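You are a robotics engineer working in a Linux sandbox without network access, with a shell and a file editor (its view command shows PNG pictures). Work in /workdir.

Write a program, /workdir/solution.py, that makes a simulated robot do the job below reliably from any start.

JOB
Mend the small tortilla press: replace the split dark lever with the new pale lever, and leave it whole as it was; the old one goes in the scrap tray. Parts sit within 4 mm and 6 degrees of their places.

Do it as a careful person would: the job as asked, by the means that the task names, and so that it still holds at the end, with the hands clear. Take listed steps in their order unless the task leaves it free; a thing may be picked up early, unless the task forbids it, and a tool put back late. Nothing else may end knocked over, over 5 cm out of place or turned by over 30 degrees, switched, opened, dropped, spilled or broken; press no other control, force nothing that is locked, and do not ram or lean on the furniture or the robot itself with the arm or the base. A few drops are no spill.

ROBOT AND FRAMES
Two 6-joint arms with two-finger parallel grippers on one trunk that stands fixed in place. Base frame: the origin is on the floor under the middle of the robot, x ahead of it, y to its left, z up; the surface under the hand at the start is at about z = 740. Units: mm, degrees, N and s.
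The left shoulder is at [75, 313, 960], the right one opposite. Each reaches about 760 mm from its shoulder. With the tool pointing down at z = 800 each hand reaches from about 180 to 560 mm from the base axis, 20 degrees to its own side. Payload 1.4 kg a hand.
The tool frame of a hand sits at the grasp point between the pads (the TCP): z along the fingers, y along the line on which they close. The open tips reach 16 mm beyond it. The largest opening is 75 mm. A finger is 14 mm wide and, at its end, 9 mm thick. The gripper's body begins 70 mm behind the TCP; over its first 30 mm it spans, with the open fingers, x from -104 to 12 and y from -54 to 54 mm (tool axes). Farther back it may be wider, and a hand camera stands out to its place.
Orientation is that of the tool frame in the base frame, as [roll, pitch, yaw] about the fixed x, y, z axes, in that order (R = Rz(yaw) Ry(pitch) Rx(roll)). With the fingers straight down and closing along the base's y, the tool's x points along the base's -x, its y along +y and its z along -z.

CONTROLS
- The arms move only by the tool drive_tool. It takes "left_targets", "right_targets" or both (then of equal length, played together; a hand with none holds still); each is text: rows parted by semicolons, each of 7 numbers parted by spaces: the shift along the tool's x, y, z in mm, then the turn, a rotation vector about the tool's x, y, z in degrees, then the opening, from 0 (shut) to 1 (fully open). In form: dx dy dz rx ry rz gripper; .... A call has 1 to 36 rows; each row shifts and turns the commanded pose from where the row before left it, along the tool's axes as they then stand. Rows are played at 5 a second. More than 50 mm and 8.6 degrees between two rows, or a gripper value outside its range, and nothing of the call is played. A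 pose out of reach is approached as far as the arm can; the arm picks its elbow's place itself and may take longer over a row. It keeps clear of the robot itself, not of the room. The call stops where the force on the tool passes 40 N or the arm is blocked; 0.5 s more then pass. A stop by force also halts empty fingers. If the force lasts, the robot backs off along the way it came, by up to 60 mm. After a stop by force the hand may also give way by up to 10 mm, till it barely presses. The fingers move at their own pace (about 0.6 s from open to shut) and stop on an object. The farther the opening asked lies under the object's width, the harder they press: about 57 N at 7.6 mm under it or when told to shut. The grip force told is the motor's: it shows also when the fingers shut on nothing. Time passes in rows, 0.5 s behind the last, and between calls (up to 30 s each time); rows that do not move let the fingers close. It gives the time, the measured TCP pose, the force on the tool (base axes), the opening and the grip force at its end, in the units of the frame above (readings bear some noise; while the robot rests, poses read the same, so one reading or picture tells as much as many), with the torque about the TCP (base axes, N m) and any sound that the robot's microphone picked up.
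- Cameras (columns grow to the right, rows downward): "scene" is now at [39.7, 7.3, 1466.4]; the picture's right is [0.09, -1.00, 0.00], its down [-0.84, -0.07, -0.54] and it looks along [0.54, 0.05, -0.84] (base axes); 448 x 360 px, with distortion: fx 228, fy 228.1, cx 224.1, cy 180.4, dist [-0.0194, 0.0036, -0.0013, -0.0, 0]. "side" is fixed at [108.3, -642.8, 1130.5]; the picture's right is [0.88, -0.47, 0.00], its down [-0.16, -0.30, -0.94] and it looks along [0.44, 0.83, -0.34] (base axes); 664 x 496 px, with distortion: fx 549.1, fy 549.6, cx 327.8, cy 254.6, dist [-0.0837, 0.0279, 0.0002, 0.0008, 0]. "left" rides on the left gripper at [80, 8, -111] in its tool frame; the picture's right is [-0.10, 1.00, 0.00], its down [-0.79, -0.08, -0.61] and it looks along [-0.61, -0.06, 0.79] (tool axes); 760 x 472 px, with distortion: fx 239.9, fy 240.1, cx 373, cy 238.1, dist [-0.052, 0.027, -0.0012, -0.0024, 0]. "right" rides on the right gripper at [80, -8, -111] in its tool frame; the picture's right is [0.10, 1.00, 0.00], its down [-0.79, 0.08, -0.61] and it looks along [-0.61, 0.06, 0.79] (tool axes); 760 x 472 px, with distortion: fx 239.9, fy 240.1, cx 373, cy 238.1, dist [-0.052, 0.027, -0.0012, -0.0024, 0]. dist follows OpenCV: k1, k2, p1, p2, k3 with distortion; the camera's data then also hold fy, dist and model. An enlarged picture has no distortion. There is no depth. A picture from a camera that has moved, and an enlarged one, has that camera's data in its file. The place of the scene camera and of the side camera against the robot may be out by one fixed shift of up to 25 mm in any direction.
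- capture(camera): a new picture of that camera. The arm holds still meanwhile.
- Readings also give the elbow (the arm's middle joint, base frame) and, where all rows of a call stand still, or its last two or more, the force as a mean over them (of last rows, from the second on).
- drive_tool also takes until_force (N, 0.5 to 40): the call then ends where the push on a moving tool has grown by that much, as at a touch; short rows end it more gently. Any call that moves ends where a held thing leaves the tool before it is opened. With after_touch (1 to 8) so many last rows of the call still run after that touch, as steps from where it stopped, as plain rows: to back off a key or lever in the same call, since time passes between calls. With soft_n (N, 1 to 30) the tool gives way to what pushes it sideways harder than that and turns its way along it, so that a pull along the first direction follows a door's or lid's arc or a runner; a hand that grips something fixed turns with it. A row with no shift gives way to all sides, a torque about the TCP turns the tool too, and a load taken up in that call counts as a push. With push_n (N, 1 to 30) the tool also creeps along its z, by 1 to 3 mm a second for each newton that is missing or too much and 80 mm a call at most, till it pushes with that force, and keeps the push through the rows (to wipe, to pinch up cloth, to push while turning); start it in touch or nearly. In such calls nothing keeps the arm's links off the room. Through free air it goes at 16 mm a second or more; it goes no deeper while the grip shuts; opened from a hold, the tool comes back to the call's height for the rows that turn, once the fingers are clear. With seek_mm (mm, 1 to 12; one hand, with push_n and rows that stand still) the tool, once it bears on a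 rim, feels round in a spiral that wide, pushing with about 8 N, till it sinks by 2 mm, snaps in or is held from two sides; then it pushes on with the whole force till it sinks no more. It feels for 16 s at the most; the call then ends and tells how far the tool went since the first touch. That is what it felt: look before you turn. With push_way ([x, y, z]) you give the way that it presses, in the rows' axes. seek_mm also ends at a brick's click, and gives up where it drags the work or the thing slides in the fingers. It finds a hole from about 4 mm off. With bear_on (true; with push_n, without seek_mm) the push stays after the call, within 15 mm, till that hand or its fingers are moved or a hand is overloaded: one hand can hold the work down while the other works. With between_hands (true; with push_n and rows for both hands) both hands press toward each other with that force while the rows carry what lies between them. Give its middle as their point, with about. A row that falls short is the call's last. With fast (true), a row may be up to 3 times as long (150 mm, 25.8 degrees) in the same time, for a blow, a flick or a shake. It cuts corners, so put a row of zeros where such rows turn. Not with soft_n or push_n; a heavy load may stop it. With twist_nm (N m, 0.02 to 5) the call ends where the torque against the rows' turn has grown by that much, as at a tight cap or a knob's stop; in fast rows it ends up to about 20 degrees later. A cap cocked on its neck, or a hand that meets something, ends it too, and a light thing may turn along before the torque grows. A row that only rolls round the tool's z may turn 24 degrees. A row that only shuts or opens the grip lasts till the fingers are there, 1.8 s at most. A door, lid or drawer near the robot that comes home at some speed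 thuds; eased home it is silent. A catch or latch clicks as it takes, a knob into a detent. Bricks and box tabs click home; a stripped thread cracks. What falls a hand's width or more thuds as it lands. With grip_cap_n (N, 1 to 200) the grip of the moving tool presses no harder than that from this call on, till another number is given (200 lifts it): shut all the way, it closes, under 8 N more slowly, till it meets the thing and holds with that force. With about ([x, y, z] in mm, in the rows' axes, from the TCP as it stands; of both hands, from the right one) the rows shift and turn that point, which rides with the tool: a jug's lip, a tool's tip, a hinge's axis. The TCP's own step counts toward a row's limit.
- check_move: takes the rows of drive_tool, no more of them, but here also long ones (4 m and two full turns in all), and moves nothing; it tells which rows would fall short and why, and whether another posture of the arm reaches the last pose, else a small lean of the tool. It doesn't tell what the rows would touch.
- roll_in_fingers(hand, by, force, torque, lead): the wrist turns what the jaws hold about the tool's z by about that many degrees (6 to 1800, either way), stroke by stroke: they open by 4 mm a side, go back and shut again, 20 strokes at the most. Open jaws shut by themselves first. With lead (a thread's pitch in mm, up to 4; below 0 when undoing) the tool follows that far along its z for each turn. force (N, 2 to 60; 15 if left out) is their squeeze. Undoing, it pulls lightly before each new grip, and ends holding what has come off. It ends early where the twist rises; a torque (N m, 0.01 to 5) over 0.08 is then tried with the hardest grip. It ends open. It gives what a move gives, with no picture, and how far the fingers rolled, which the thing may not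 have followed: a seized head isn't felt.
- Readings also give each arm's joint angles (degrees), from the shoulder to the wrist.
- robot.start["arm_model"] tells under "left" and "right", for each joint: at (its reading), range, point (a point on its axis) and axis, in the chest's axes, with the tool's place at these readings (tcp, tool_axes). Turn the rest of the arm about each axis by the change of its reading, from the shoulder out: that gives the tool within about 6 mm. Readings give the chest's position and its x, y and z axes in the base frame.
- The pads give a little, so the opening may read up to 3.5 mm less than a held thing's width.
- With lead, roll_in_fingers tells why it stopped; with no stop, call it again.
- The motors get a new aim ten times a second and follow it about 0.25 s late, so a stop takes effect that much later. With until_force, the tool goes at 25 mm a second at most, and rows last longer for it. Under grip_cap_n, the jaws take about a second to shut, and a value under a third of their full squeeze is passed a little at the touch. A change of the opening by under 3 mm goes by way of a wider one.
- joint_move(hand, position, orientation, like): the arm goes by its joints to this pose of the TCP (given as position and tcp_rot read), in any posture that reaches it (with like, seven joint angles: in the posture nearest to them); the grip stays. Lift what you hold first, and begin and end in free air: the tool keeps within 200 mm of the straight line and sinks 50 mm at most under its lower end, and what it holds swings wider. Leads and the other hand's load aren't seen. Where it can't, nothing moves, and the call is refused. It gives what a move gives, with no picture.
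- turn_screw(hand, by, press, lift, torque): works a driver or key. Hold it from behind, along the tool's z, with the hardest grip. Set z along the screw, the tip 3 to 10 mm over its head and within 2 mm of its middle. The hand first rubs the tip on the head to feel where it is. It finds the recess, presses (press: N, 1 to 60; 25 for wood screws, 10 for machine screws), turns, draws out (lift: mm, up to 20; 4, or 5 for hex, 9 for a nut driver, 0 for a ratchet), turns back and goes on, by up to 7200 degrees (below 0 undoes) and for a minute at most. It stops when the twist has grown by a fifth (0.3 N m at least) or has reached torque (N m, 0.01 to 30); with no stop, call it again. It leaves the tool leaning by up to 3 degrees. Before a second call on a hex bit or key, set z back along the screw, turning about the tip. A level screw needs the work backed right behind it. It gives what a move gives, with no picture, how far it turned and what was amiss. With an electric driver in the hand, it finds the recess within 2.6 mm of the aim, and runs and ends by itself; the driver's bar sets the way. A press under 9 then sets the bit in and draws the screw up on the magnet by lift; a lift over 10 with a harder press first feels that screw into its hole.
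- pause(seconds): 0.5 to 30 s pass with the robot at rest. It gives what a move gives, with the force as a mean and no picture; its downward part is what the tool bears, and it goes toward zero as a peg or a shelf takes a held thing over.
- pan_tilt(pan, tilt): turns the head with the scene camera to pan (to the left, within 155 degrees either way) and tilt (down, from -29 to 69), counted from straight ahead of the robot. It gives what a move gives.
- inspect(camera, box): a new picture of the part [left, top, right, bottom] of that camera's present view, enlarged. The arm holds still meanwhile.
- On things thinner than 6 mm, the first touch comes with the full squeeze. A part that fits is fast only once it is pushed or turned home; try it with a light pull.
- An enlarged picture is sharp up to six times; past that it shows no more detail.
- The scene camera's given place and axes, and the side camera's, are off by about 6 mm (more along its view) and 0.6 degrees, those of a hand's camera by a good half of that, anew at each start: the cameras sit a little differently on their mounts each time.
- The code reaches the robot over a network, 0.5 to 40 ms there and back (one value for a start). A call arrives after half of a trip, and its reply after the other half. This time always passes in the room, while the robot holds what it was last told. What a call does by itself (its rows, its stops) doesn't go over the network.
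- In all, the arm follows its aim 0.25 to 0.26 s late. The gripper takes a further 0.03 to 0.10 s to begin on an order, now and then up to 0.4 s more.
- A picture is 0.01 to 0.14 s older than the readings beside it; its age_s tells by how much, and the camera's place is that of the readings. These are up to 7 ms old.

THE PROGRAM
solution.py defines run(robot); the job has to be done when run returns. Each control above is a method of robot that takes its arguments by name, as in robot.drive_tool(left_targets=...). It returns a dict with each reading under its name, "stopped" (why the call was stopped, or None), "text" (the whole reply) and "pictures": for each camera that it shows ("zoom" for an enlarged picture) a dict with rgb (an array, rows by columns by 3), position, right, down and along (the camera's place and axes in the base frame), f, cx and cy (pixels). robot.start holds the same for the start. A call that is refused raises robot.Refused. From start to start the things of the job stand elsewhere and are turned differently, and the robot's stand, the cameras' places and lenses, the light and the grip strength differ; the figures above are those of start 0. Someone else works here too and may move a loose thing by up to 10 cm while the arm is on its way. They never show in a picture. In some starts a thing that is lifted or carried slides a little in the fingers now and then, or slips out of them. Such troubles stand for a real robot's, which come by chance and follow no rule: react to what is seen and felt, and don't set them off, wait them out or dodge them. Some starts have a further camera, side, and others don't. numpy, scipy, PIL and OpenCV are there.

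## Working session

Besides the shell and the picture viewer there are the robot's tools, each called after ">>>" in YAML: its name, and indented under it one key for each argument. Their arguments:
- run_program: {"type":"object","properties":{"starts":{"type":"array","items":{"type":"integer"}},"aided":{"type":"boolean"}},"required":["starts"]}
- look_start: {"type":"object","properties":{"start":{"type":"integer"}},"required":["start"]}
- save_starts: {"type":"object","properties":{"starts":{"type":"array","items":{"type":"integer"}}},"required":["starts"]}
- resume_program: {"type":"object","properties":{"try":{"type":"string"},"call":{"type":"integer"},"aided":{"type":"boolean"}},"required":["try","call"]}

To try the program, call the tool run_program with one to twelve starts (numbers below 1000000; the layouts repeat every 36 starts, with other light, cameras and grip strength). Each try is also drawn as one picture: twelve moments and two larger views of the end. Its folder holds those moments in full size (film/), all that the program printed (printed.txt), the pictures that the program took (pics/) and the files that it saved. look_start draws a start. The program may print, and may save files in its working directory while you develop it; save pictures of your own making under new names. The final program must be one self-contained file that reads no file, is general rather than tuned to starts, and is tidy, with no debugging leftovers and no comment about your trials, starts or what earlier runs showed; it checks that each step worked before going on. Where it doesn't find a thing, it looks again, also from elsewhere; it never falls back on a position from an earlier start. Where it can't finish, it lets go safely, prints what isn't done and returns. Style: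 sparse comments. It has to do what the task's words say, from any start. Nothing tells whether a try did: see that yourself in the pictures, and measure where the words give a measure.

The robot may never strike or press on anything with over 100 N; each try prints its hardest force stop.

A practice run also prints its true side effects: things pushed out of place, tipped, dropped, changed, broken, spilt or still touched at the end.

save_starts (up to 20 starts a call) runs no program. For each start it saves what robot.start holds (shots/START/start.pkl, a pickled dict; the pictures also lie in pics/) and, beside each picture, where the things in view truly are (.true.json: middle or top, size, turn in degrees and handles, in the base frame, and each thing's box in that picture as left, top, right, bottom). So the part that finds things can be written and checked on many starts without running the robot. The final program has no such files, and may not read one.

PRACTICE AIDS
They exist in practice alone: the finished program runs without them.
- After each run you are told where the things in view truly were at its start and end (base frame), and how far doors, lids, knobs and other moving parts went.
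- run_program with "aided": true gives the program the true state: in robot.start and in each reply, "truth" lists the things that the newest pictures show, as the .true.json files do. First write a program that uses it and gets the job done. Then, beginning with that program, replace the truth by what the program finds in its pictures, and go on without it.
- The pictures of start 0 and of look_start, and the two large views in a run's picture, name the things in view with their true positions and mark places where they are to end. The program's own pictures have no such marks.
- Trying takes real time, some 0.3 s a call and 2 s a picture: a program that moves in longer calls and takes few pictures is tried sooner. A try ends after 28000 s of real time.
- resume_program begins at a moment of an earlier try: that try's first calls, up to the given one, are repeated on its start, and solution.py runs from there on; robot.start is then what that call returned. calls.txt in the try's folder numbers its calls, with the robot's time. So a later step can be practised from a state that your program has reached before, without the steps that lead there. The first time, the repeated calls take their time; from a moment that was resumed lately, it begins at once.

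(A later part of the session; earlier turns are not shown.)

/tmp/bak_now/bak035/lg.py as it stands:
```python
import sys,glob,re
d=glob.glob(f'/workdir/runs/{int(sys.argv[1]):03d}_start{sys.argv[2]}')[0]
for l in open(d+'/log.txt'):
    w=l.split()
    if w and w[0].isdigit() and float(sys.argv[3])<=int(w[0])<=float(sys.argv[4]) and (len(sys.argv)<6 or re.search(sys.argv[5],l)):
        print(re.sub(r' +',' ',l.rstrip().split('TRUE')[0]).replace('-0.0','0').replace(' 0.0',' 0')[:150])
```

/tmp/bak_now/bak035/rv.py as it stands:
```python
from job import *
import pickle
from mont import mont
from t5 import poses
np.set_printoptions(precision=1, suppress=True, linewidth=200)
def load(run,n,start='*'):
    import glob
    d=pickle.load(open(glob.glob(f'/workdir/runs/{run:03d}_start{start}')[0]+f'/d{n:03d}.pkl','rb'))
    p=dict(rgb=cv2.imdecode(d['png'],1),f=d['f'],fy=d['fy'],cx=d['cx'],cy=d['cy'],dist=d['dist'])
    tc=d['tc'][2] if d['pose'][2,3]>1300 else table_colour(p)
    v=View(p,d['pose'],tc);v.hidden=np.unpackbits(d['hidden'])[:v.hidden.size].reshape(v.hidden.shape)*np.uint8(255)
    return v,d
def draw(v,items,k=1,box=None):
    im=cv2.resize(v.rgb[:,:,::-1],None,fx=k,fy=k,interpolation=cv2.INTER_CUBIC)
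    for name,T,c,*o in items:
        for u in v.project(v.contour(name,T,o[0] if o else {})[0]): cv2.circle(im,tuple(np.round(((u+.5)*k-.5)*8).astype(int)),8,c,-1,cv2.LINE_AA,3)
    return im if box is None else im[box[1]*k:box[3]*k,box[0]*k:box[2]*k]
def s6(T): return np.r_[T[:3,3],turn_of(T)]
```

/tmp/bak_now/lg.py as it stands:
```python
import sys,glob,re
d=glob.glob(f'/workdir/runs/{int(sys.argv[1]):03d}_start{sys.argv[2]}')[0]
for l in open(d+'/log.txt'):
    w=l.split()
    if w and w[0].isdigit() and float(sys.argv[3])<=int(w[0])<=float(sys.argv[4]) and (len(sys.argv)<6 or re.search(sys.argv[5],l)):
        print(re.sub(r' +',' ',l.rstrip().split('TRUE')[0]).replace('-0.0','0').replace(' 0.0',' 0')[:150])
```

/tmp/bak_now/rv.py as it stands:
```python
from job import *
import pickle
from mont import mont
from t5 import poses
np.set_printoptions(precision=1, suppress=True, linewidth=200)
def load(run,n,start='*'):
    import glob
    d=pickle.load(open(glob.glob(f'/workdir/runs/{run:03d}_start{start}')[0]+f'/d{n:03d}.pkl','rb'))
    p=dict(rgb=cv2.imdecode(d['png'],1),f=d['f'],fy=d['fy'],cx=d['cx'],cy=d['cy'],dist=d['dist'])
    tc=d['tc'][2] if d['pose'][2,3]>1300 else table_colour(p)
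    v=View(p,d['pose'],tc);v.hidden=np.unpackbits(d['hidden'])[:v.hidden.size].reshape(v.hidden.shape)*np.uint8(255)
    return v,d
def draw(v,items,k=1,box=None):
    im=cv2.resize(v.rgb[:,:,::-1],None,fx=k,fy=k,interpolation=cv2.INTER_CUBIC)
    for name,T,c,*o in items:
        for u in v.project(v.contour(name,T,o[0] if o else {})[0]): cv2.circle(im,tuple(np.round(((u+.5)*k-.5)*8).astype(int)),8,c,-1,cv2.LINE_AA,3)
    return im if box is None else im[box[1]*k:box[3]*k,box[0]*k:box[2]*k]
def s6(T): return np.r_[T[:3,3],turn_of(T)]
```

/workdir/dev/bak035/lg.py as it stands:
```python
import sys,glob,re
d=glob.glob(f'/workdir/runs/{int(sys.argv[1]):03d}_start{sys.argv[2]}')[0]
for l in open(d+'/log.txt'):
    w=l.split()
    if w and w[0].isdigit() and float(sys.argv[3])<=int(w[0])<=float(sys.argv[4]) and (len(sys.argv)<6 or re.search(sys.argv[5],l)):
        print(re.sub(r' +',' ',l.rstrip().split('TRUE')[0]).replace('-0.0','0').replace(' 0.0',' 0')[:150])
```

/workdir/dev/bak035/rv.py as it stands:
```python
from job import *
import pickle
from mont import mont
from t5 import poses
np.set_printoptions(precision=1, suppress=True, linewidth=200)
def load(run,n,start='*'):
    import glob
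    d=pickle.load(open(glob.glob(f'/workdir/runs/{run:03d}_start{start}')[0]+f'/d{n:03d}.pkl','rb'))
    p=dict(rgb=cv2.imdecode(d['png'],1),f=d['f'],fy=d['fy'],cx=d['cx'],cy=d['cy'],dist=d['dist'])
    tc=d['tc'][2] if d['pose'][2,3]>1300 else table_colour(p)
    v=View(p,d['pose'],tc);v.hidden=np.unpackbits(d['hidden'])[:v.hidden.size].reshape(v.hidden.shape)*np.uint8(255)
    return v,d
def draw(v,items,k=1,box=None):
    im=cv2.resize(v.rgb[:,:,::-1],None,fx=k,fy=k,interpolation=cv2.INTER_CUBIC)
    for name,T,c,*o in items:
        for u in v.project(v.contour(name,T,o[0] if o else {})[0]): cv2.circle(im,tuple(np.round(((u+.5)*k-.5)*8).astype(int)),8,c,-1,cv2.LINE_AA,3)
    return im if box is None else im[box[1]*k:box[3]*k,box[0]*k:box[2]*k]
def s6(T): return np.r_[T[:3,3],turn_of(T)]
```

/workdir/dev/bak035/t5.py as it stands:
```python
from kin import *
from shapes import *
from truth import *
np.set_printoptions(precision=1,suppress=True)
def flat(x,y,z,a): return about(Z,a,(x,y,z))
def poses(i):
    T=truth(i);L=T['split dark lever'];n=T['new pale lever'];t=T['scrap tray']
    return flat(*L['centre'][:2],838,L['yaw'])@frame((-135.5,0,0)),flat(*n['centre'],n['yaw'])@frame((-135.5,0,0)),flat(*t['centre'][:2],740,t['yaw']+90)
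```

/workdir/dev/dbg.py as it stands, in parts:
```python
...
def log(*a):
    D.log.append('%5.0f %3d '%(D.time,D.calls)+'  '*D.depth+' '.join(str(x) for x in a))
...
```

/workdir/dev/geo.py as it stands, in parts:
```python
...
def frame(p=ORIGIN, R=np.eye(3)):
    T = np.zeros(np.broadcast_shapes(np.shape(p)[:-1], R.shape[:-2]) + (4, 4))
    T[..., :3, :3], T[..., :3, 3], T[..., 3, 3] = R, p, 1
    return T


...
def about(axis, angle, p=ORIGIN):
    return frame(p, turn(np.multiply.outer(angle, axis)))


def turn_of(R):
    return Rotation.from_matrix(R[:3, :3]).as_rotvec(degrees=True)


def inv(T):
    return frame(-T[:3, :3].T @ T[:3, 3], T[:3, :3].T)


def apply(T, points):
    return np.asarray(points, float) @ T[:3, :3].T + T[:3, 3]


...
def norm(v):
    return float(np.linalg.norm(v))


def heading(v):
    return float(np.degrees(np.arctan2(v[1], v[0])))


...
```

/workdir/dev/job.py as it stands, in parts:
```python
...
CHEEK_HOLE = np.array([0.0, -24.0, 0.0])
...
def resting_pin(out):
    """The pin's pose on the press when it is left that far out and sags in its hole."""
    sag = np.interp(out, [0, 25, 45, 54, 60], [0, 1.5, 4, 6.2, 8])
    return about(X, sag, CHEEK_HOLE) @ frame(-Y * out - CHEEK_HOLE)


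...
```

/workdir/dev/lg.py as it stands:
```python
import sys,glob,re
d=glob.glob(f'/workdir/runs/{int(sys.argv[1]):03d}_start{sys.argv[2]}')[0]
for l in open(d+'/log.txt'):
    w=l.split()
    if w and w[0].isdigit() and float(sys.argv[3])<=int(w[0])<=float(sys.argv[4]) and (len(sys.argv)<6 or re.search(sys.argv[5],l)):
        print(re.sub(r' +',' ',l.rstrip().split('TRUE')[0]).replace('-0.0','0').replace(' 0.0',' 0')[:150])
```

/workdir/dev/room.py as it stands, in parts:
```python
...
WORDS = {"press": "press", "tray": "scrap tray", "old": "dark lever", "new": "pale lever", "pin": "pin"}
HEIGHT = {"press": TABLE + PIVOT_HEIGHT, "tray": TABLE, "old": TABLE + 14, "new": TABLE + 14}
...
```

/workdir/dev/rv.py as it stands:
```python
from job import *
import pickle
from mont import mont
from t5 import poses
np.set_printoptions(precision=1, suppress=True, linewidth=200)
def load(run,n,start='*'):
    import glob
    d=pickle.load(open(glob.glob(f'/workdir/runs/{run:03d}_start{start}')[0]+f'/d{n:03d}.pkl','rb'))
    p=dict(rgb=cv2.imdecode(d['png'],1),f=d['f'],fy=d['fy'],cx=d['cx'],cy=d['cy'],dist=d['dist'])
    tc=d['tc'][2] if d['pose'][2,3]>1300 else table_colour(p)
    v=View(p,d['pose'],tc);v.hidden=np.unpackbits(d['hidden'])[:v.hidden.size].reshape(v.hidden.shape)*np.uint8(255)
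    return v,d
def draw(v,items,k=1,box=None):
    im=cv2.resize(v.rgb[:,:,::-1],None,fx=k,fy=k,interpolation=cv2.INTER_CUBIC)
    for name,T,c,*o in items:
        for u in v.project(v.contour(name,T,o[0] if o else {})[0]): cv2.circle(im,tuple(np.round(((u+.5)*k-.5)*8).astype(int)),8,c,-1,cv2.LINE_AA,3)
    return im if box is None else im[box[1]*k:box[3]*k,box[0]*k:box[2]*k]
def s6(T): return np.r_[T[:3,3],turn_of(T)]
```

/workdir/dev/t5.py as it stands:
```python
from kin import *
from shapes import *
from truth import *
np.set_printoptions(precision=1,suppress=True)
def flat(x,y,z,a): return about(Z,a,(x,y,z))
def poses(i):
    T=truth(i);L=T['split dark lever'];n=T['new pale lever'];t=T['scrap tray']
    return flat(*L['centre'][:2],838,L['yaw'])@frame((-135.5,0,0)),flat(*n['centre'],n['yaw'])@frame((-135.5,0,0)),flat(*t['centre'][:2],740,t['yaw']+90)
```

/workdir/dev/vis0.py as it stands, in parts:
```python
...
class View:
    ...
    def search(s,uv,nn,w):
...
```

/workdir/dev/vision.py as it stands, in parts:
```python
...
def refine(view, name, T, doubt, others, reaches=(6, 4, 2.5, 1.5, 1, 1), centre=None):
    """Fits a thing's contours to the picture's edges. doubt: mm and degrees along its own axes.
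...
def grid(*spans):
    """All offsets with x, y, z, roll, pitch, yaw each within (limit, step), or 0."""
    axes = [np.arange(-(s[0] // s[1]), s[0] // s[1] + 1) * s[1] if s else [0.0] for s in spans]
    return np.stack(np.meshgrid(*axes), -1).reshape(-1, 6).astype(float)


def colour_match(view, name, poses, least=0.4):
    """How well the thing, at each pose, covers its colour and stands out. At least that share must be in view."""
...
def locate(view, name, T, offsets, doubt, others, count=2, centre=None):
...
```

```bash
cd /workdir/dev; PYTHONPATH=. python3 lg.py 47 215 0 700 | head -150
```

```text
 1 1 recover
 3 3 survey
 15 7 hunt press [335.9 61.3 797.9] -83.4 [([357.0, 62.0, 798.0], -83.0)]
 15 7 hunt tray [ 353. -249.7 773. ] 179.7 [([362.0, -250.0, 757.0], -90.0)]
 15 7 hunt new [ 343.9 -132.3 754. ] -5.1 [([351.0, -132.0, 754.0], -5.0)]
 15 8 hunt new [ 341.1 -131.7 754. ] -5.3 [([351.0, -132.0, 754.0], -5.0)]
 15 9 hole 000 False
 15 9 calibrate right
 31 12 mount [ 82.2 -11.8 -110. ]
 31 13 #3 press q0.79 c0.60 d 12.8 3.0 -10.8 -2.3 -2.7 2.1
 31 13 #3 press q0.84 c0.60 d 0 0.1 -0.1 -0.1 -0.1 0
 31 13 bias [-3.6 -0.2 2.1] [-21.9 -3.5 0.4]
 31 13 calibrate left
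 48 17 mount [ 81.5 11.2 -115. ]
 48 18 #4 press q0.68 c0.62 d 24.5 8.6 0.7 1.4 -3.4 -4.8
 48 18 #4 press q0.69 c0.62 d -0.1 -0.2 0.3 0.1 0.1 0.1
 48 18 #4 press q0.53 c0.46 d 28.6 13.7 -4.0 -0.1 -0.5 -4.4
 48 18 #4 press q0.53 c0.46 d -0.4 0.5 -1.8 0.1 -0.5 -0.2
 48 18 #4 press q0.68 c0.62 d 27.6 8.6 7.2 1.2 0.5 -4.9
 48 18 #4 press q0.69 c0.62 d -0.1 -0.3 0.4 0 0.1 0.1
 48 18 #4 press q0.51 c0.58 d 30.8 5.7 1.7 2.7 -0.7 -3.9
 48 18 #4 press q0.52 c0.60 d -3.0 -0.8 -0.9 0.7 -1.3 -0.1
 48 18 #4 press q0.69 c0.62 d 24.6 11.3 -1.0 -2.5 -3.6 -4.7
 48 18 #4 press q0.69 c0.62 d -0.1 -0.2 0.3 -0.1 0.1 0.1
 48 18 bias [ 3.4 2.2 -4.4] [ 5. 3.6 -2.1]
 48 18 check_pivot
 62 21 #5 press q0.70 c0.76 d -0.2 -1.6 -0.2 0.5 -0.2 -0.1
 62 21 #5 old q0.83 c0.44 d -0.1 0.1 0 0 0 -0.1
 62 21 #5 pin q0.64 c0.45 d -0.2 -1.2 0 0 0 0.6
 62 21 fork out 1.2 old -0.1 
 62 21 draw_pin
 62 21 slide_pin [14, 34, 56.4]
 62 21 grasp_knob
 70 24 #6 press q0.79 c0.69 d 1.1 0.8 1.9 -0.3 0 0.3
 75 27 settle 0.6 [-0.4 0.4 -0.1] F [0.1, -1.0, 0]
 75 28 #7 press q0.76 c0.78 d 0 0 -0.5 -0.2 0.1 0.1
 79 29 fingers 0 23.2 18.7
 84 33 settle 1.8 [-1.3 -0.8 0.7] F [-0.3, 0.1, 0]
 84 34 #8 press q0.78 c0.75 d 1.4 -0.4 0 -0.1 -0.2 -0.2
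 89 37 settle 1.3 [-0.7 -0.4 -0.9] F [-0.3, 0.1, 0]
 89 38 #9 press q0.79 c0.67 d 1.7 0.1 0.3 -0.1 -0.1 -0.2
 97 43 settle 1.1 [-0.4 -0.8 0.3] F [-0.5, -1.9, -0.7]
 97 44 #10 press q0.66 c0.49 d 3.7 -11.1 1.1 -0.2 0.1 -1.2
 97 44 !! slide_pin Trouble('the pin takes the press along')
 97 44 recover
 98 45 let_go left
 99 46 fingers 33.2 33.1 0
 101 47 fingers 54.0 53.9 0
 103 49 survey
 113 52 hunt press [335.8 61.3 797.9] -83.3 [([357.0, 62.0, 798.0], -83.0)]
 113 52 hunt tray [ 353.4 -249.8 773. ] 179.7 [([362.0, -250.0, 757.0], -90.0)]
 113 52 hunt new [ 343.9 -132.3 754. ] -5.1 [([351.0, -132.0, 754.0], -5.0)]
 113 53 hunt new [ 341.2 -131.7 754. ] -5.3 [([351.0, -132.0, 754.0], -5.0)]
 113 54 hole 001 False
 113 54 check_pivot
 130 57 #13 press q0.76 c0.79 d 0.8 -1.1 -2.3 0.4 -0.1 -0.3
 130 57 #13 old q0.87 c0.50 d -0.2 -0.2 0 0 0 0.1
 130 57 #13 pin q0.78 c0.38 d -0.3 3.4 0 0 0 -0.5
 130 57 fork out 52.5 old -0.3 
 130 57 draw_pin
 130 57 slide_pin [56.4]
 130 57 grasp_knob
 139 60 #14 press q0.78 c0.71 d 2.2 0.6 1.5 -0.3 -0.3 0.2
 147 66 settle 1.0 [-0.3 -0.7 0.4] F [0.7, -1.6, 0.1]
 147 67 #15 press q0.78 c0.51 d 0.7 -0.2 -0.6 -0.3 0 0.1
 151 68 fingers 0 22.9 18.5
 158 73 settle 0.6 [-0.2 0.5 0.1] F [-0.9, -0.5, -0.6]
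 158 74 #16 press q0.78 c0.63 d -0.7 0.4 -0.3 0 0.1 -0.1
 158 74 let_go left
 160 75 fingers 32.6 32.6 0
 162 76 fingers 54.0 54.0 0.1
 164 77 check_pivot
 171 80 #17 press q0.72 c0.75 d -2.4 1.0 -1.5 0.8 0.1 -0.4
 171 80 #17 old q0.90 c0.47 d 0 -0.1 0 0 0 0.1
 171 80 #17 pin q0.83 c0.41 d -0.4 -1.9 0 0 0 -0.4
 171 80 fork out 58.0 old -0.3 
 171 80 move_lever old
 171 80 plan right x 120.0 tw 180 p 24 from [337. 181.2 838. ] -84 to [ 487.7 -250.4 758. ] 180 scrap
 171 80 grasp right old
 188 84 #18 press q0.89 c0.63 d -0.8 -1.4 -3.7 -0.2 -0.6 0.7
 188 84 #18 old q0.73 c0.78 d 1.3 -0.3 0.1 0 -0.1 -0.1
 194 87 #19 press q0.78 c0.55 d -2.1 -1.9 1.8 0.1 0.1 0.4
 194 87 #19 old q0.83 c0.74 d 0 0.2 0.1 0 0.1 -0.1
 196 88 settle 2.3 [ 0.4 -0.9 2. ] F [-1.0, -0.1, -0.1]
 199 91 settle 0.7 [-0.5 -0.1 -0.1] F [-0.3, 0.4, 0]
 200 92 fingers 0 27.4 52.0
 200 92 lift right
 203 94 #20 old q0.84 c0.83 d -2.2 0.5 0.7 0.1 0.2 0
 203 94 hold [119.4 -0.5 8. ] pitch 23.9 w 27.4 on press 3.5 0 36.1 -0.6 -0.2 0
 203 94 scrap right
 210 96 #21 old q0.88 c0.85 d -2.1 0 0.8 0 0.3 0
 210 96 hold [119.4 -0.5 7.8] pitch 23.6 w 27.4 on press 328.6 -30.1 -28.6 -0.4 -0.2 -37.4
 210 96 #21 tray q0.84 c0.90 d -1.5 -1.6 -4.9 0.3 0.4 0
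 210 96 lay right
 216 98 #22 old q0.89 c0.90 d -1.6 0.1 -6.4 -0.1 -0.3 0
 216 98 hold [119.4 -0.7 13.5] pitch 23.9 w 27.1 on press 445.9 96.9 -52.7 -0.6 -0.3 -97.2
 223 103 settle 3.0 [ 2. -0. -2.1] F [-0.5, -0.2, 2.9]
 223 103 release right
 223 103 let_go right
 224 104 fingers 37.1 37.2 0.1
 226 105 fingers 54.0 54.2 0.1
 228 106 move_lever new
 228 106 plan right x 120.0 tw 0 p 17 from [ 207.4 -119.3 754. ] -5 to [ 269. -140. 754.] 0 relay
 228 106 grasp right new
 236 109 #23 new q0.91 c0.76 d -0.1 1.2 -0.4 0.1 0.2 0
 241 112 #24 new q0.90 c0.97 d 1.2 -1.5 -1.8 0 -0.3 0.1
 244 113 settle 6.2 [-4.7 3.1 -2.5] F [-1.4, -0.2, -0.5]
 247 116 settle 0.6 [-0.3 0.2 -0.3] F [-0.4, -0.6, 0.4]
 249 117 fingers 0 27.3 52.6
 249 117 lift right
 251 119 #25 new q0.89 c0.92 d 1.3 -0.5 0.8 -0.1 0.3 0
 251 119 hold [120.1 0.4 8.1] pitch 17.1 w 27.3 on press 286.4 -166.4 -47.4 -0.9 0.1 77.7
 251 119 lay right
 254 121 #26 new q0.88 c0.95 d 0.4 -0.1 -3.5 0 0.2 0
 254 121 hold [120.1 0.5 12. ] pitch 17.2 w 27.0 on press 312.7 -105.8 -47.7 -0.5 0.4 82.4
 258 123 settle 1.2 [ 1. -0. 0.6] F [-0.2, -0.6, -0.9]
 258 123 release right
 258 123 let_go right
 259 124 fingers 37.0 37.2 0.1
 260 125 fingers 54.0 53.8 0.1
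 262 126 move_lever new
 262 126 plan left x 62.0 tw 0 p 17 from [ 269. -140. 754.] 0 to [333.6 183.4 838. ] -83 seat
 262 126 grasp left new
 279 131 #27 new q0.88 c0.94 d 1.6 -0.7 3.0 0 0.2 -0.7
 283 134 #28 new q0.84 c0.95 d -1.1 0.9 2.4 0.1 0.1 -0.2
 285 135 settle 2.2 [-2.1 0.8 0.2] F [-3.4, 6.4, -0.7]
 288 138 settle 0.9 [-0.6 0.3 -0.5] F [-0.3, 1.2, -1.4]
 290 139 fingers 0 27.1 51.6
 290 139 lift left
 292 141 #29 new q0.95 c0.69 d 0.2 0.1 -1.7 0 -0.7 0
 292 141 hold [62.4 -0.2 9.9] pitch 16.1 w 27.1 on press 309.5 -105.5 -40.6 0.5 0.6 82.0
 292 141 seat left
 298 144 #30 new q0.95 c0.67 d -0.2 0.1 0.2 0 0 -0.2
 298 144 hold [62.6 0. 9.7] pitch 16.1 w 27.1 on press 17.3 -8.5 51.7 -0.3 0.9 16.0
 298 144 #30 press q0.77 c0.73 d 2.2 5.4 0.7 0.5 0.4 -1.0
 309 150 settle 0.4 [0.3 0.2 0. ] F [-0.6, 0.4, -1.4]
 309 151 #31 new q0.97 c0.75 d 0 0 0.3 -0.1 0.1 0
 309 151 hold [62.5 -0. 9.5] pitch 16.2 w 27.1 on press 44.1 0.6 3.2 -0.1 0.2 16.0
 309 151 #31 press q0.81 c0.71 d -0.2 -0.2 -0.4 -0.2 0.1 -0.1
 309 151 bring
 316 156 settle 1.3 [-1.1 -0.4 0.6] F [0.0, -0.1, -0.8]
 325 159 #32 new q0.90 c0.65 d 0 -0.1 -0.1 0 0 0
 325 159 hold [62.6 0. 9.5] pitch 16.2 w 27.1 on press 19.9 1.1 3.4 -0.5 -0.3 5.4
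 325 159 #32 press q0.79 c0.68 d 0.4 0 0.3 0.2 -0.3 0
 339 169 settle 4.1 [-3.9 0.8 0.8] F [-2.3, 0.4, -0.3]
 339 170 #33 new q0.97 c0.72 d -0.1 0 -0.2 0 -0.1 0
 339 170 hold [62.6 0. 9.7] pitch 16.1 w 27.1 on press 4.0 0.9 0.5 0.2 -0.6 0
 339 170 #33 press q0.78 c0.76 d -1.0 -0.1 -0.5 0.1 0 0
 350 179 settle 3.8 [-3.7 0.9 0.2] F [-1.8, 1.2, 1.0]
 350 180 #34 new q0.97 c0.73 d 0 0 0 0 0 0
```

```bash
cd /workdir/dev; grep -h "fork out" ../runs/04[0-7]_start*/log.txt | sed 's/\[/ /g;s/\]/ /g' | awk '$5>40 && $5<70' | python3 -c "
import sys,re,numpy as np
R=[]
for l in sys.stdin:
    if 'TRUE pin' not in l: continue
    a=float(re.search(r'out (\S+)',l).group(1));w=l.split('TRUE pin')[1].split()
    R.append((a,-float(w[0]),float(w[1])))
R=np.array(R);print(len(R));d=R[:,0]-R[:,1];print(d.mean(),d.std(),np.percentile(d,[1,5,50,95,99]))
print(np.percentile(R[:,1],[0,1,5,25,50,75,95,99,100]))
for lo in range(50,62): 
    s=R[(R[:,1]>=lo)&(R[:,1]<lo+1)]
    if len(s): print(lo,len(s),s[:,2].mean().round(1),s[:,2].min(),s[:,2].max(),(s[:,0]-s[:,1]).mean().round(1))
"
```

```text
210
0.5119047619047623 1.555390378337523 [-8.428 -0.755  0.6    2.365  2.6  ]
[53.3   53.3   54.035 54.6   55.45  56.575 58.175 60.4   60.4  ]
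53 11 -3.1 -4.0 -3.0 2.6
54 50 -3.2 -4.0 -3.0 1.2
55 73 -3.7 -4.0 -3.0 0.7
56 47 -3.9 -5.0 -3.0 0.3
57 18 -4.4 -5.0 -4.0 -0.3
58 4 -5.0 -6.0 -4.0 -0.7
59 2 -6.5 -8.0 -5.0 -1.4
60 5 -13.6 -15.0 -8.0 -7.3
```

```bash
cd /workdir/dev; ls ../runs/047_start204 | tr '\n' ' ' | cut -c1-600; echo; PYTHONPATH=. python3 lg.py 47 204 0 2000 'plan|hunt|!!|fork|lay|release' | head -40; ls ../runs/047_start214 ../runs/038_start102 | grep -v '^d[0-9]' 
```

```text
calls.txt d001.jpg d001.pkl d002.jpg d002.pkl d003.jpg d003.pkl d004.jpg d004.pkl d005.jpg d005.pkl d006.jpg d006.pkl d007.jpg d007.pkl d008.jpg d008.pkl d009.jpg d009.pkl d010.jpg d010.pkl d011.jpg d011.pkl d012.jpg d012.pkl d013.jpg d013.pkl d014.jpg d014.pkl d015.jpg d015.pkl d016.jpg d016.pkl d017.jpg d017.pkl d018.jpg d018.pkl d019.jpg d019.pkl d020.jpg d020.pkl d021.jpg d021.pkl d022.jpg d022.pkl d023.jpg d023.pkl d024.jpg d024.pkl d025.jpg d025.pkl d026.jpg d026.pkl d027.jpg d027.pkl d028.jpg d028.pkl d029.jpg d029.pkl d030.jpg d030.pkl d031.jpg d031.pkl d032.jpg d032.pkl d033.jpg d033.

 14 7 hunt press [565.1 185.9 797.9] -101.0 [([558.0, 182.0, 798.0], -101.0)]
 14 7 hunt tray [ 533.7 -197.6 773. ] 0.6 [([512.0, -200.0, 757.0], -90.0)]
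 14 7 hunt new [530.5 -63.2 754. ] 170.7 [([506.0, -64.0, 754.0], 170.0)]
 14 8 hunt new [528.8 -63.6 754. ] 170.6 [([506.0, -64.0, 754.0], 170.0)]
 80 36 fork out 0.1 old -0.4 
 130 70 fork out 55.6 old -0.3 
 130 70 plan left x 120.0 tw 0 p 17 from [574.7 305.6 837.9] -101 to [381. 299.2 754. ] -100 relay
 156 87 lay left
 167 91 release left
 172 94 plan right x 120.0 tw 180 p 24 from [381. 299.2 754. ] -100 to [ 668. -196.3 758. ] -179 scrap
 187 98 !! grasp Trouble("the dark lever isn't where it was")
 200 104 hunt press [538.2 190.8 797.9] -101.0 [([532.0, 187.0, 798.0], -101.0)]
 200 104 hunt tray [ 533.6 -197.5 773. ] 0.6 [([512.0, -200.0, 757.0], -90.0)]
 200 104 hunt new [530.3 -63.1 754. ] 170.7 [([506.0, -64.0, 754.0], 170.0)]
 200 105 hunt new [528.8 -63.6 754. ] 170.6 [([506.0, -64.0, 754.0], 170.0)]
 200 105 hunt old [446. 220.5 754. ] -95.1 [([425.0, 219.0, 754.0], -95.0)]
 200 106 hunt old [445. 219.4 754. ] -95.0 [([425.0, 219.0, 754.0], -95.0)]
 217 110 fork out 55.2 
 217 110 !! move_lever Trouble('no way found to move the dark lever')
 230 114 hunt press [538.2 190.8 797.9] -101.0 [([532.0, 187.0, 798.0], -101.0)]
 230 114 hunt tray [ 533.6 -197.5 773. ] 0.6 [([512.0, -200.0, 757.0], -90.0)]
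 230 114 hunt new [530.3 -63.1 754. ] 170.7 [([506.0, -64.0, 754.0], 170.0)]
 230 115 hunt new [528.8 -63.6 754. ] 170.6 [([506.0, -64.0, 754.0], 170.0)]
 230 115 hunt old [446. 220.5 754. ] -95.0 [([425.0, 219.0, 754.0], -95.0)]
 230 116 hunt old [445. 219.4 754. ] -95.1 [([425.0, 219.0, 754.0], -95.0)]
 250 121 fork out 55.1 
 250 121 !! move_lever Trouble('no way found to move the dark lever')
 266 128 hunt press [538.2 190.8 797.9] -101.0 [([532.0, 187.0, 798.0], -101.0)]
 266 128 hunt tray [ 533.6 -197.5 773. ] 0.6 [([512.0, -200.0, 757.0], -90.0)]
 266 128 hunt new [530.4 -63.2 754. ] 170.7 [([506.0, -64.0, 754.0], 170.0)]
 266 129 hunt new [528.8 -63.6 754. ] 170.6 [([506.0, -64.0, 754.0], 170.0)]
 266 129 hunt old [446.1 220.5 754. ] -95.1 [([425.0, 219.0, 754.0], -95.0)]
 266 130 hunt old [445.1 220.1 754. ] -95.1 [([425.0, 219.0, 754.0], -95.0)]
 285 134 fork out 55.0 
 285 134 !! move_lever Trouble('no way found to move the dark lever')
 296 138 hunt press [538.1 190.9 797.9] -101.0 [([532.0, 187.0, 798.0], -101.0)]
 296 138 hunt tray [ 533.5 -197.6 773. ] 0.6 [([512.0, -200.0, 757.0], -90.0)]
 296 138 hunt new [530.4 -63.1 754. ] 170.7 [([506.0, -64.0, 754.0], 170.0)]
 296 139 hunt new [528.8 -63.6 754. ] 170.6 [([506.0, -64.0, 754.0], 170.0)]
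 296 139 hunt old [446.1 220.6 754. ] -95.1 [([425.0, 219.0, 754.0], -95.0)]
../runs/038_start102:
calls.txt
film.png
hole134.jpg
hole14.jpg
hole156.jpg
hole184.jpg
hole206.jpg
hole230.jpg
hole260.jpg
hole287.jpg
hole312.jpg
hole335.jpg
hole357.jpg
hole387.jpg
hole412.jpg
log.txt
moves.pkl
printed.txt
solution.py

../runs/047_start214:
calls.txt
film
film.png
hole15.jpg
hole294.jpg
hole349.jpg
hole391.jpg
hole426.jpg
hole463.jpg
hole505.jpg
hole543.jpg
hole579.jpg
hole613.jpg
hole649.jpg
hole690.jpg
hole726.jpg
log.txt
moves.pkl
pics
printed.txt
solution.py
```

View /workdir/runs/047_start204/film.png

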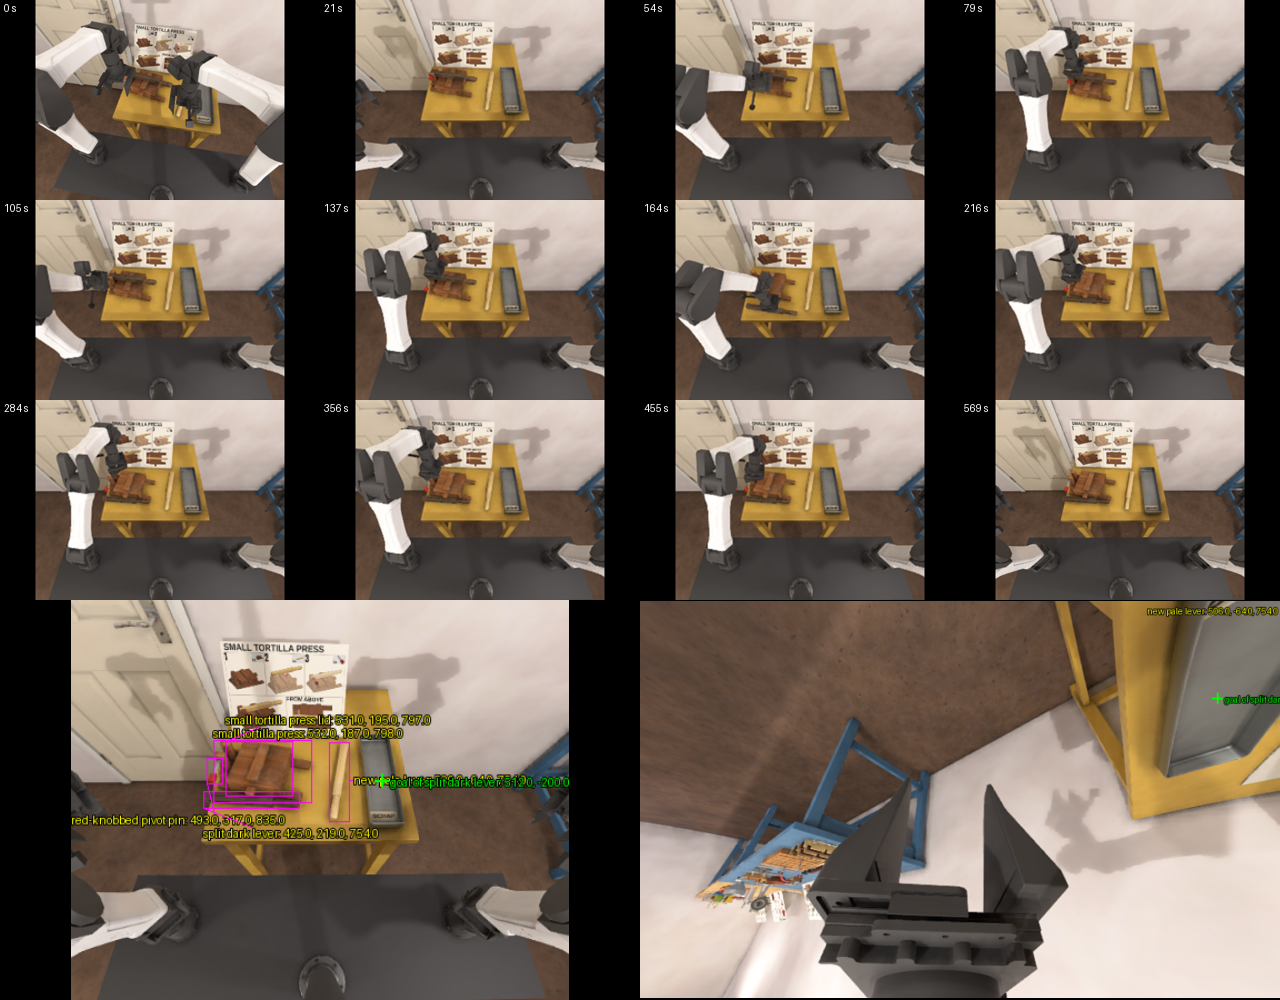

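```bash
cd /workdir/dev; grep -c "takes the press along" ../runs/*/log.txt | grep -v ':0' ; grep -h "fork out" ../runs/04[0-7]_start*/log.txt | awk '$5>50 && $5<70 {print int($5*2)/2}' | sort -n | uniq -c | tr '\n' ';'; echo
cat > t51.py <<'E'
from rv import *
v,d=load(47,10,215);o={k:T for k,T in d['at'].items() if k in WORDS};P=d['at']['press']
for doubt,re in (([4,8,3,1,1,3],(6,4,2.5,1.5,1,1)),([2,2,2,1,1,1],(6,4,2.5,1.5,1,1)),([2,2,2,1,1,1],(2.5,1.5,1,1))):
    T,q=refine(v,'press',P,doubt,o,re);print(q,s6(inv(P)@T),colour_match(v,'press',T[None]))
T2,q=locate(v,'press',P,grid((6, 2), (20, 2), 0, 0, 0, (4, 2)), [4, 8, 3, 1, 1, 3],o);print(q,s6(inv(P)@T2))
cv2.imwrite('/tmp/m.png',draw(v,[('press',T,(0,255,0),o),('press',T2,(0,0,255),o)],2,(100,0,660,330)))
E
PYTHONPATH=. python3 t51.py
```

```text
../runs/039_start107/log.txt:1
../runs/047_start215/log.txt:1
      1 50.5;      2 51.5;      2 52.5;      8 54.5;     14 55;     40 55.5;     53 56;     48 56.5;     24 57;     14 57.5;      3 58;      1 58.5;Traceback (most recent call last):
  File "/workdir/dev/t51.py", line 1, in <module>
    from rv import *
  File "/workdir/dev/rv.py", line 1, in <module>
    from job import *
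  File "/workdir/dev/job.py", line 1, in <module>
    from plan import *
  File "/workdir/dev/plan.py", line 1, in <module>
    from room import *
  File "/workdir/dev/room.py", line 1, in <module>
    from arm import *
  File "/workdir/dev/arm.py", line 1, in <module>
    from kin import *
  File "/workdir/dev/kin.py", line 1, in <module>
    from geo import *
  File "/workdir/dev/geo.py", line 3, in <module>
    import cv2
ModuleNotFoundError: No module named 'cv2'
```

View /tmp/m.png

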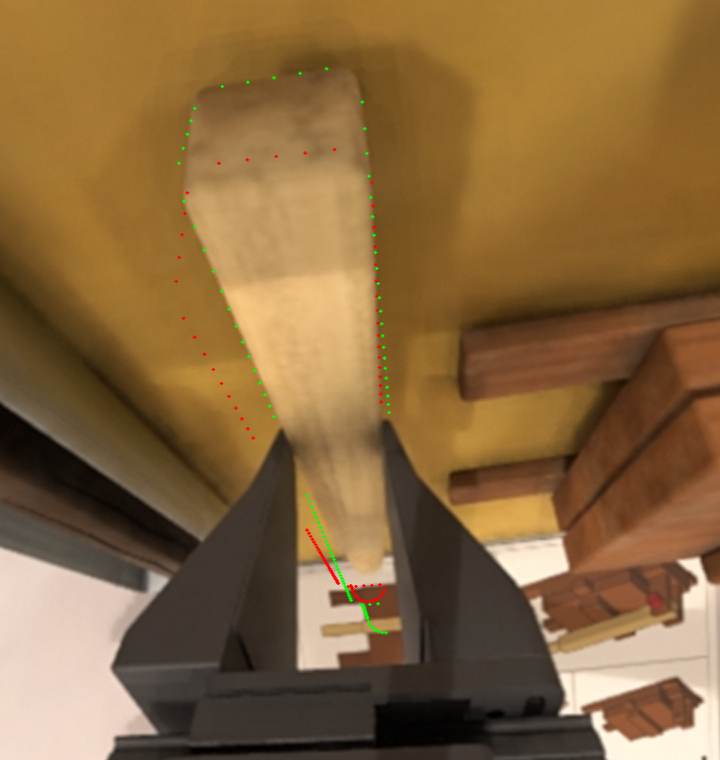

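```bash
cd /workdir/dev; echo $PYTHONPATH; python3 t51.py; python3 lg.py 39 107 0 3000 'along|press q' | grep -B3 along
```

```text
0.5748688140973582 [ 2.4 -2.2  1.8 -0.1  0.2  0.3] [0.]
0.5675095612583563 [ 1.8 -0.2  1.8 -0.2  0.2  0.2] [0.]
0.508000963152613 [-0.4  0.2 -0.8  0.2 -0.5 -0.2] [0.]
0.5748688140973582 [ 2.4 -2.2  1.8 -0.1  0.2  0.3]
 450 256 #50 press q0.77 c0.66 d -2.8 -3.6 -1.9 0.2 -0.2 1.3
 457 262 #51 press q0.76 c0.66 d -3.5 -2.9 -1.8 0.3 -0.1 1.3
 464 268 #52 press q0.75 c0.63 d -3.6 -3.2 -2.1 0.4 0 1.4
 464 268 !! slide_pin Trouble('the pin takes the press along')
```

View /tmp/m.png

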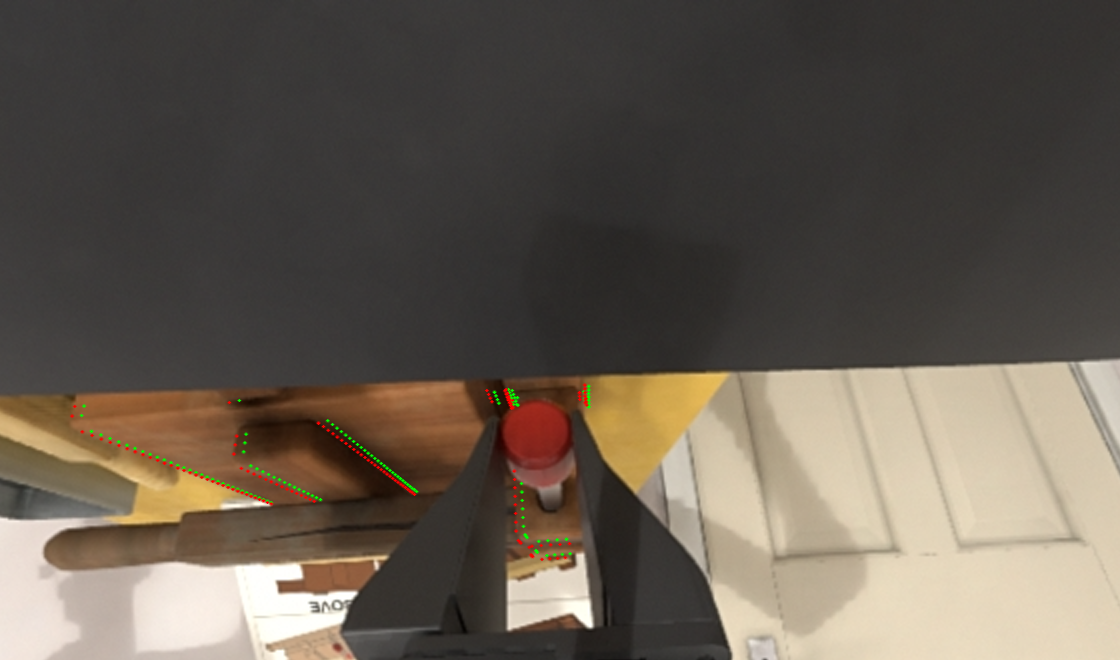

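```bash
cd /workdir/dev; cat > t52.py <<'E'
from job import *
import pickle,glob,re,sys
from multiprocessing import Pool
np.set_printoptions(precision=1, suppress=True, linewidth=200)
def load(p,k=0):
    d=pickle.load(open(p,'rb'))
    q=dict(rgb=cv2.imdecode(d['png'],1),f=d['f'],fy=d['fy'],cx=d['cx'],cy=d['cy'],dist=d['dist'])
    v=View(q,d['pose'],d['tc'][k]);v.hidden=np.unpackbits(d['hidden'])[:v.hidden.size].reshape(v.hidden.shape)*np.uint8(255)
    return v,d
def out_of(P,T): return apply(inv(T)@P,CHEEK_HOLE)[1]-CHEEK_HOLE[1]
def prep(p):
    v,d=load(p);at=dict(d['at']);P0=at['press'];o={k:T for k,T in at.items() if k in WORDS}
    T,q=locate(v,'press',P0,grid((24,2),(15,3),(7,7),0,0,(3,1.5)),[12,12,8,2,2,3],o,3)
    P=about(Z,heading(T[:,0]),(*T[:2,3],HEIGHT['press']));v.pose=P@inv(T)@v.pose
    for k in o:
        if k in('pin','press') or norm(o[k][:3,3]-P0[:3,3])<30: o[k]=P@inv(P0)@o[k]
    t=d['truth'];pp=t['small tortilla press'];k=t['red-knobbed pivot pin']
    PT=about(Z,pp['yaw'],(*pp['centre'][:2],838))@frame((-120,0,0));tr=apply(inv(PT),k['centre'])+[0,8.5,0]
    return v,o,P,tr
def one(p):
    v,o,P,tr=prep(p);res=[]
    T0=P@resting_pin(out_of(P,o['pin']));c=apply(inv(inv(P)@T0),CHEEK_HOLE)
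    for off,doubt in ((grid(0,(63,1.5),0,0,0,0),[0.7,8,0.3,1,0,3]),(grid(0,(63,1.5),0,(6,6),0,0)+[0,0,0,6,0,0],[0.7,8,0.3,2,0,3]),(grid(0,(63,1.5),0,(6,6),0,0)+[0,0,0,6,0,0],[0.5,8,0.3,4,0,1.5])):
        T,q=locate(v,'pin',T0,off,doubt,o,3,centre=c);r=turn_of(inv(P)@T)
        res+=[out_of(P,T),r[0],r[2],q]
    return [-tr[1],tr[2],*res]
if __name__=='__main__':
    ps=[]
    for l in sorted(glob.glob('/workdir/runs/04[0-7]_start*/log.txt')):
        ps+=[l[:-7]+'d%03d.pkl'%int(n) for n in re.findall(r'#(\d+) pin q',open(l).read())]
    ps=[p for p in ps if pickle.load(open(p,'rb'))['truth'].get('red-knobbed pivot pin')]
    R=np.array(Pool(2).map(one,ps));pickle.dump((ps,R),open('/tmp/pin.pkl','wb'));print(len(ps))
    for lo,hi in((-5,5),(5,45),(45,59),(59,70)):
        s=R[(R[:,0]>=lo)&(R[:,0]<hi)]
        for k in(2,6,10):
            e=s[:,k]-s[:,0];print(lo,hi,len(s),'err',e.mean().round(2),e.std().round(2),e.min().round(1),e.max().round(1),'sag',np.percentile(s[:,k+1],[0,50,100]),'yaw',np.percentile(s[:,k+2],[0,50,100]),'q',s[:,k+3].min().round(2),s[:,k+3].mean().round(2))
    print(R[R[:,0]>59].round(2))
E
time python3 t52.py
```

```text
419
-5 5 135 err 0.47 0.92 -1.7 2.6 sag [-0.1  0.   0.1] yaw [-0.7  0.5  1. ] q 0.5 0.64
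-5 5 135 err 0.64 1.0 -1.6 2.9 sag [-0.3  0.2 12. ] yaw [-0.8  0.6  2.8] q 0.52 0.67
-5 5 135 err 0.5 0.94 -1.7 2.6 sag [-2.4  0.4 12. ] yaw [-0.1  0.2  0.5] q 0.51 0.66
5 45 67 err -0.16 0.75 -1.7 1.7 sag [0.7 0.8 0.9] yaw [-0.9  0.7  1.2] q 0.66 0.73
5 45 67 err -0.14 0.79 -1.7 1.8 sag [ 0.6  0.8 12.5] yaw [0.3 0.7 1.8] q 0.66 0.73
5 45 67 err -0.19 0.75 -1.7 1.7 sag [0.1 0.6 1.9] yaw [-0.3  0.3  0.5] q 0.64 0.73
45 59 203 err 0.78 1.02 -1.4 9.0 sag [6.4 6.9 7.4] yaw [-0.9  0.3  1.2] q 0.59 0.8
45 59 203 err 2.03 2.0 -1.4 8.9 sag [ 6.5  7.2 18.4] yaw [-0.4  0.7  3.4] q 0.69 0.83
45 59 203 err 2.33 2.1 -1.2 7.8 sag [ 6.1  7.7 16.4] yaw [-0.3  0.4  2.4] q 0.68 0.83
59 70 14 err -6.83 2.83 -9.4 -0.8 sag [5.5 6.5 7.7] yaw [-2.1 -1.6  0.6] q 0.52 0.6
59 70 14 err -0.49 1.37 -2.0 2.1 sag [ 7.8 17.8 19.7] yaw [-1.5  0.   1.2] q 0.69 0.76
59 70 14 err 0.07 1.8 -1.8 4.1 sag [ 8.4 18.2 20.6] yaw [-0.2 -0.   1.8] q 0.7 0.76
[[ 59.2  -5.   57.3   7.2   0.6   0.8  61.3  13.3   1.2   0.8  63.3  16.4   1.8   0.8]
 [ 59.4  -8.   58.5   7.5  -1.6   0.8  58.7   7.8  -1.5   0.8  59.    8.4  -0.2   0.8]
 [ 60.4  -8.   58.4   7.7  -1.5   0.8  58.5   7.9  -1.4   0.8  58.9   8.7  -0.1   0.8]
 [ 60.4 -15.   52.6   7.5  -1.8   0.6  61.6  19.6   0.5   0.8  62.6  20.6  -0.2   0.8]
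 [ 60.4 -15.   53.    7.5  -1.4   0.6  61.   19.7   0.4   0.8  61.4  20.4  -0.1   0.7]
 [ 60.4 -15.   53.2   7.5  -1.4   0.6  61.3  19.7   0.5   0.8  62.2  20.5  -0.1   0.8]
 [ 60.4 -15.   52.7   7.5  -1.8   0.6  61.7  19.7   0.5   0.8  62.5  20.5  -0.2   0.8]
 [ 60.4 -15.   51.9   5.9  -2.1   0.6  59.2  18.   -0.1   0.7  59.7  18.5  -0.    0.7]
 [ 60.4 -15.   51.5   5.7  -1.6   0.6  58.8  17.8   0.1   0.7  59.1  18.1   0.1   0.8]
 [ 60.4 -15.   52.    5.7  -2.    0.5  59.1  17.8  -0.    0.7  59.4  18.2   0.    0.7]
 [ 60.4 -15.   51.6   5.7  -1.7   0.5  58.9  17.8  -0.1   0.7  59.2  18.2  -0.    0.7]
 [ 60.4 -15.   52.    5.7  -1.6   0.5  58.9  17.7  -0.    0.8  59.2  18.1   0.    0.8]
 [ 60.4 -15.   50.9   5.6  -0.7   0.6  58.4  17.7   0.1   0.7  58.5  17.9   0.2   0.7]
 [ 60.4 -15.   51.5   5.5  -1.7   0.5  58.5  17.6  -0.    0.7  58.7  17.8   0.    0.7]]
real	5m49.342s
user	10m33.797s
sys	0m35.217s
```

```bash
cd /workdir/dev; python3 -c "
import pickle,numpy as np
np.set_printoptions(precision=2, suppress=True, linewidth=200)
ps,R=pickle.load(open('/tmp/pin.pkl','rb'))
for p,r in zip(ps,R):
    if r[0]>45 and (r[9]-r[5]>0.09 or r[5]<0.68 or abs(r[2]-r[0])>2.5): print(p[14:],r[:10])
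"
```

```text
040_start108/d028.pkl [54.59 -4.   55.92  6.9  -0.37  0.77 59.38 12.8   1.65  0.87]
040_start111/d021.pkl [57.04 -4.   57.77  7.19 -0.2   0.59 61.54 13.33  2.18  0.82]
040_start111/d034.pkl [57.04 -4.   57.5   7.35  0.64  0.71 61.82 13.57  1.72  0.82]
040_start112/d011.pkl [55.86 -3.   56.42  7.11 -0.03  0.73 60.19 13.16  2.03  0.85]
040_start112/d024.pkl [55.86 -4.   56.14  6.9  -0.21  0.69 59.86 13.08  2.07  0.79]
040_start114/d011.pkl [56.91 -4.   57.64  7.29 -0.42  0.73 61.48 13.37  1.76  0.85]
040_start114/d015.pkl [56.91 -4.   57.62  7.33 -0.31  0.76 61.57 13.39  1.76  0.85]
040_start114/d035.pkl [57.91 -5.   57.92  7.35 -0.89  0.75 62.05 13.58  1.38  0.85]
040_start116/d011.pkl [53.37 -3.   56.09  7.11  0.13  0.73 59.59 12.98  1.97  0.85]
040_start116/d038.pkl [54.78 -4.   56.34  6.81  0.47  0.74 59.86 12.84  1.36  0.86]
041_start121/d033.pkl [54.4  -3.   56.31  6.77 -0.37  0.66 60.3  13.03  1.84  0.79]
041_start126/d011.pkl [54.47 -3.   55.05  6.74  0.1   0.74 58.73 12.74  2.14  0.85]
041_start126/d050.pkl [55.24 -3.   54.98  6.59 -0.11  0.73 58.34 12.37  1.7   0.84]
042_start135/d012.pkl [53.28 -3.   55.93  6.82 -0.38  0.7  59.72 12.89  1.87  0.84]
042_start135/d022.pkl [53.28 -3.   55.84  6.82  0.68  0.82 55.91  6.93  0.7   0.82]
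042_start135/d028.pkl [53.28 -3.   56.39  6.82  0.74  0.8  56.51  7.01  0.77  0.8 ]
042_start135/d034.pkl [53.28 -3.   55.84  6.98  0.71  0.82 55.94  7.16  0.74  0.82]
042_start135/d041.pkl [53.28 -3.   55.89  6.79  0.82  0.82 55.94  6.89  0.83  0.82]
042_start135/d062.pkl [54.28 -4.   56.15  6.8   0.55  0.76 59.8  12.9   1.62  0.86]
043_start149/d011.pkl [57.87 -4.   57.29  7.16 -0.26  0.74 61.13 13.24  1.91  0.84]
043_start149/d031.pkl [57.87 -4.   57.17  7.22 -0.35  0.69 60.88 13.39  1.7   0.82]
046_start193/d021.pkl [54.4  -3.   63.41  6.77  0.06  0.76 56.36  6.71  0.59  0.71]
046_start197/d011.pkl [54.98 -3.   56.6   6.94 -0.05  0.75 60.23 12.83  1.93  0.86]
046_start198/d011.pkl [56.65 -4.   56.55  6.81 -0.21  0.72 60.63 12.96  1.88  0.84]
046_start198/d035.pkl [56.65 -5.   56.85  7.02  0.67  0.72 60.57 13.17  1.4   0.83]
046_start201/d011.pkl [53.89 -4.   56.51  6.91 -0.01  0.79 60.18 12.71  1.85  0.86]
047_start205/d011.pkl [56.46 -3.   56.36  7.18 -0.42  0.76 60.11 13.15  1.51  0.86]
047_start207/d011.pkl [53.28 -3.   55.89  6.65  0.07  0.84 55.94  6.74  0.1   0.84]
047_start209/d030.pkl [55.9  -4.   55.66  6.75 -0.6   0.72 59.5  12.82  1.38  0.82]
047_start214/d060.pkl [55.33 -4.   55.69  6.7   0.07  0.74 58.94 12.45  1.97  0.83]
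047_start215/d048.pkl [ 60.35 -15.    52.64   7.54  -1.78   0.57  61.61  19.62   0.48   0.76]
047_start215/d051.pkl [ 60.35 -15.    52.99   7.53  -1.37   0.55  60.98  19.71   0.4    0.76]
047_start215/d054.pkl [ 60.35 -15.    53.25   7.53  -1.36   0.59  61.29  19.66   0.51   0.78]
047_start215/d057.pkl [ 60.35 -15.    52.67   7.54  -1.75   0.55  61.66  19.66   0.45   0.79]
047_start215/d058.pkl [ 60.35 -15.    51.88   5.93  -2.13   0.55  59.25  18.03  -0.12   0.71]
047_start215/d066.pkl [ 60.35 -15.    51.53   5.71  -1.63   0.56  58.83  17.83   0.11   0.74]
047_start215/d069.pkl [ 60.35 -15.    52.05   5.73  -1.99   0.52  59.1   17.83  -0.03   0.72]
047_start215/d072.pkl [ 60.35 -15.    51.61   5.71  -1.68   0.54  58.88  17.83  -0.06   0.73]
047_start215/d079.pkl [ 60.35 -15.    51.98   5.66  -1.65   0.54  58.9   17.74  -0.01   0.75]
047_start215/d082.pkl [ 60.35 -15.    50.9    5.63  -0.67   0.55  58.38  17.74   0.14   0.74]
047_start215/d089.pkl [ 60.35 -15.    51.52   5.48  -1.67   0.54  58.5   17.55  -0.02   0.69]
```

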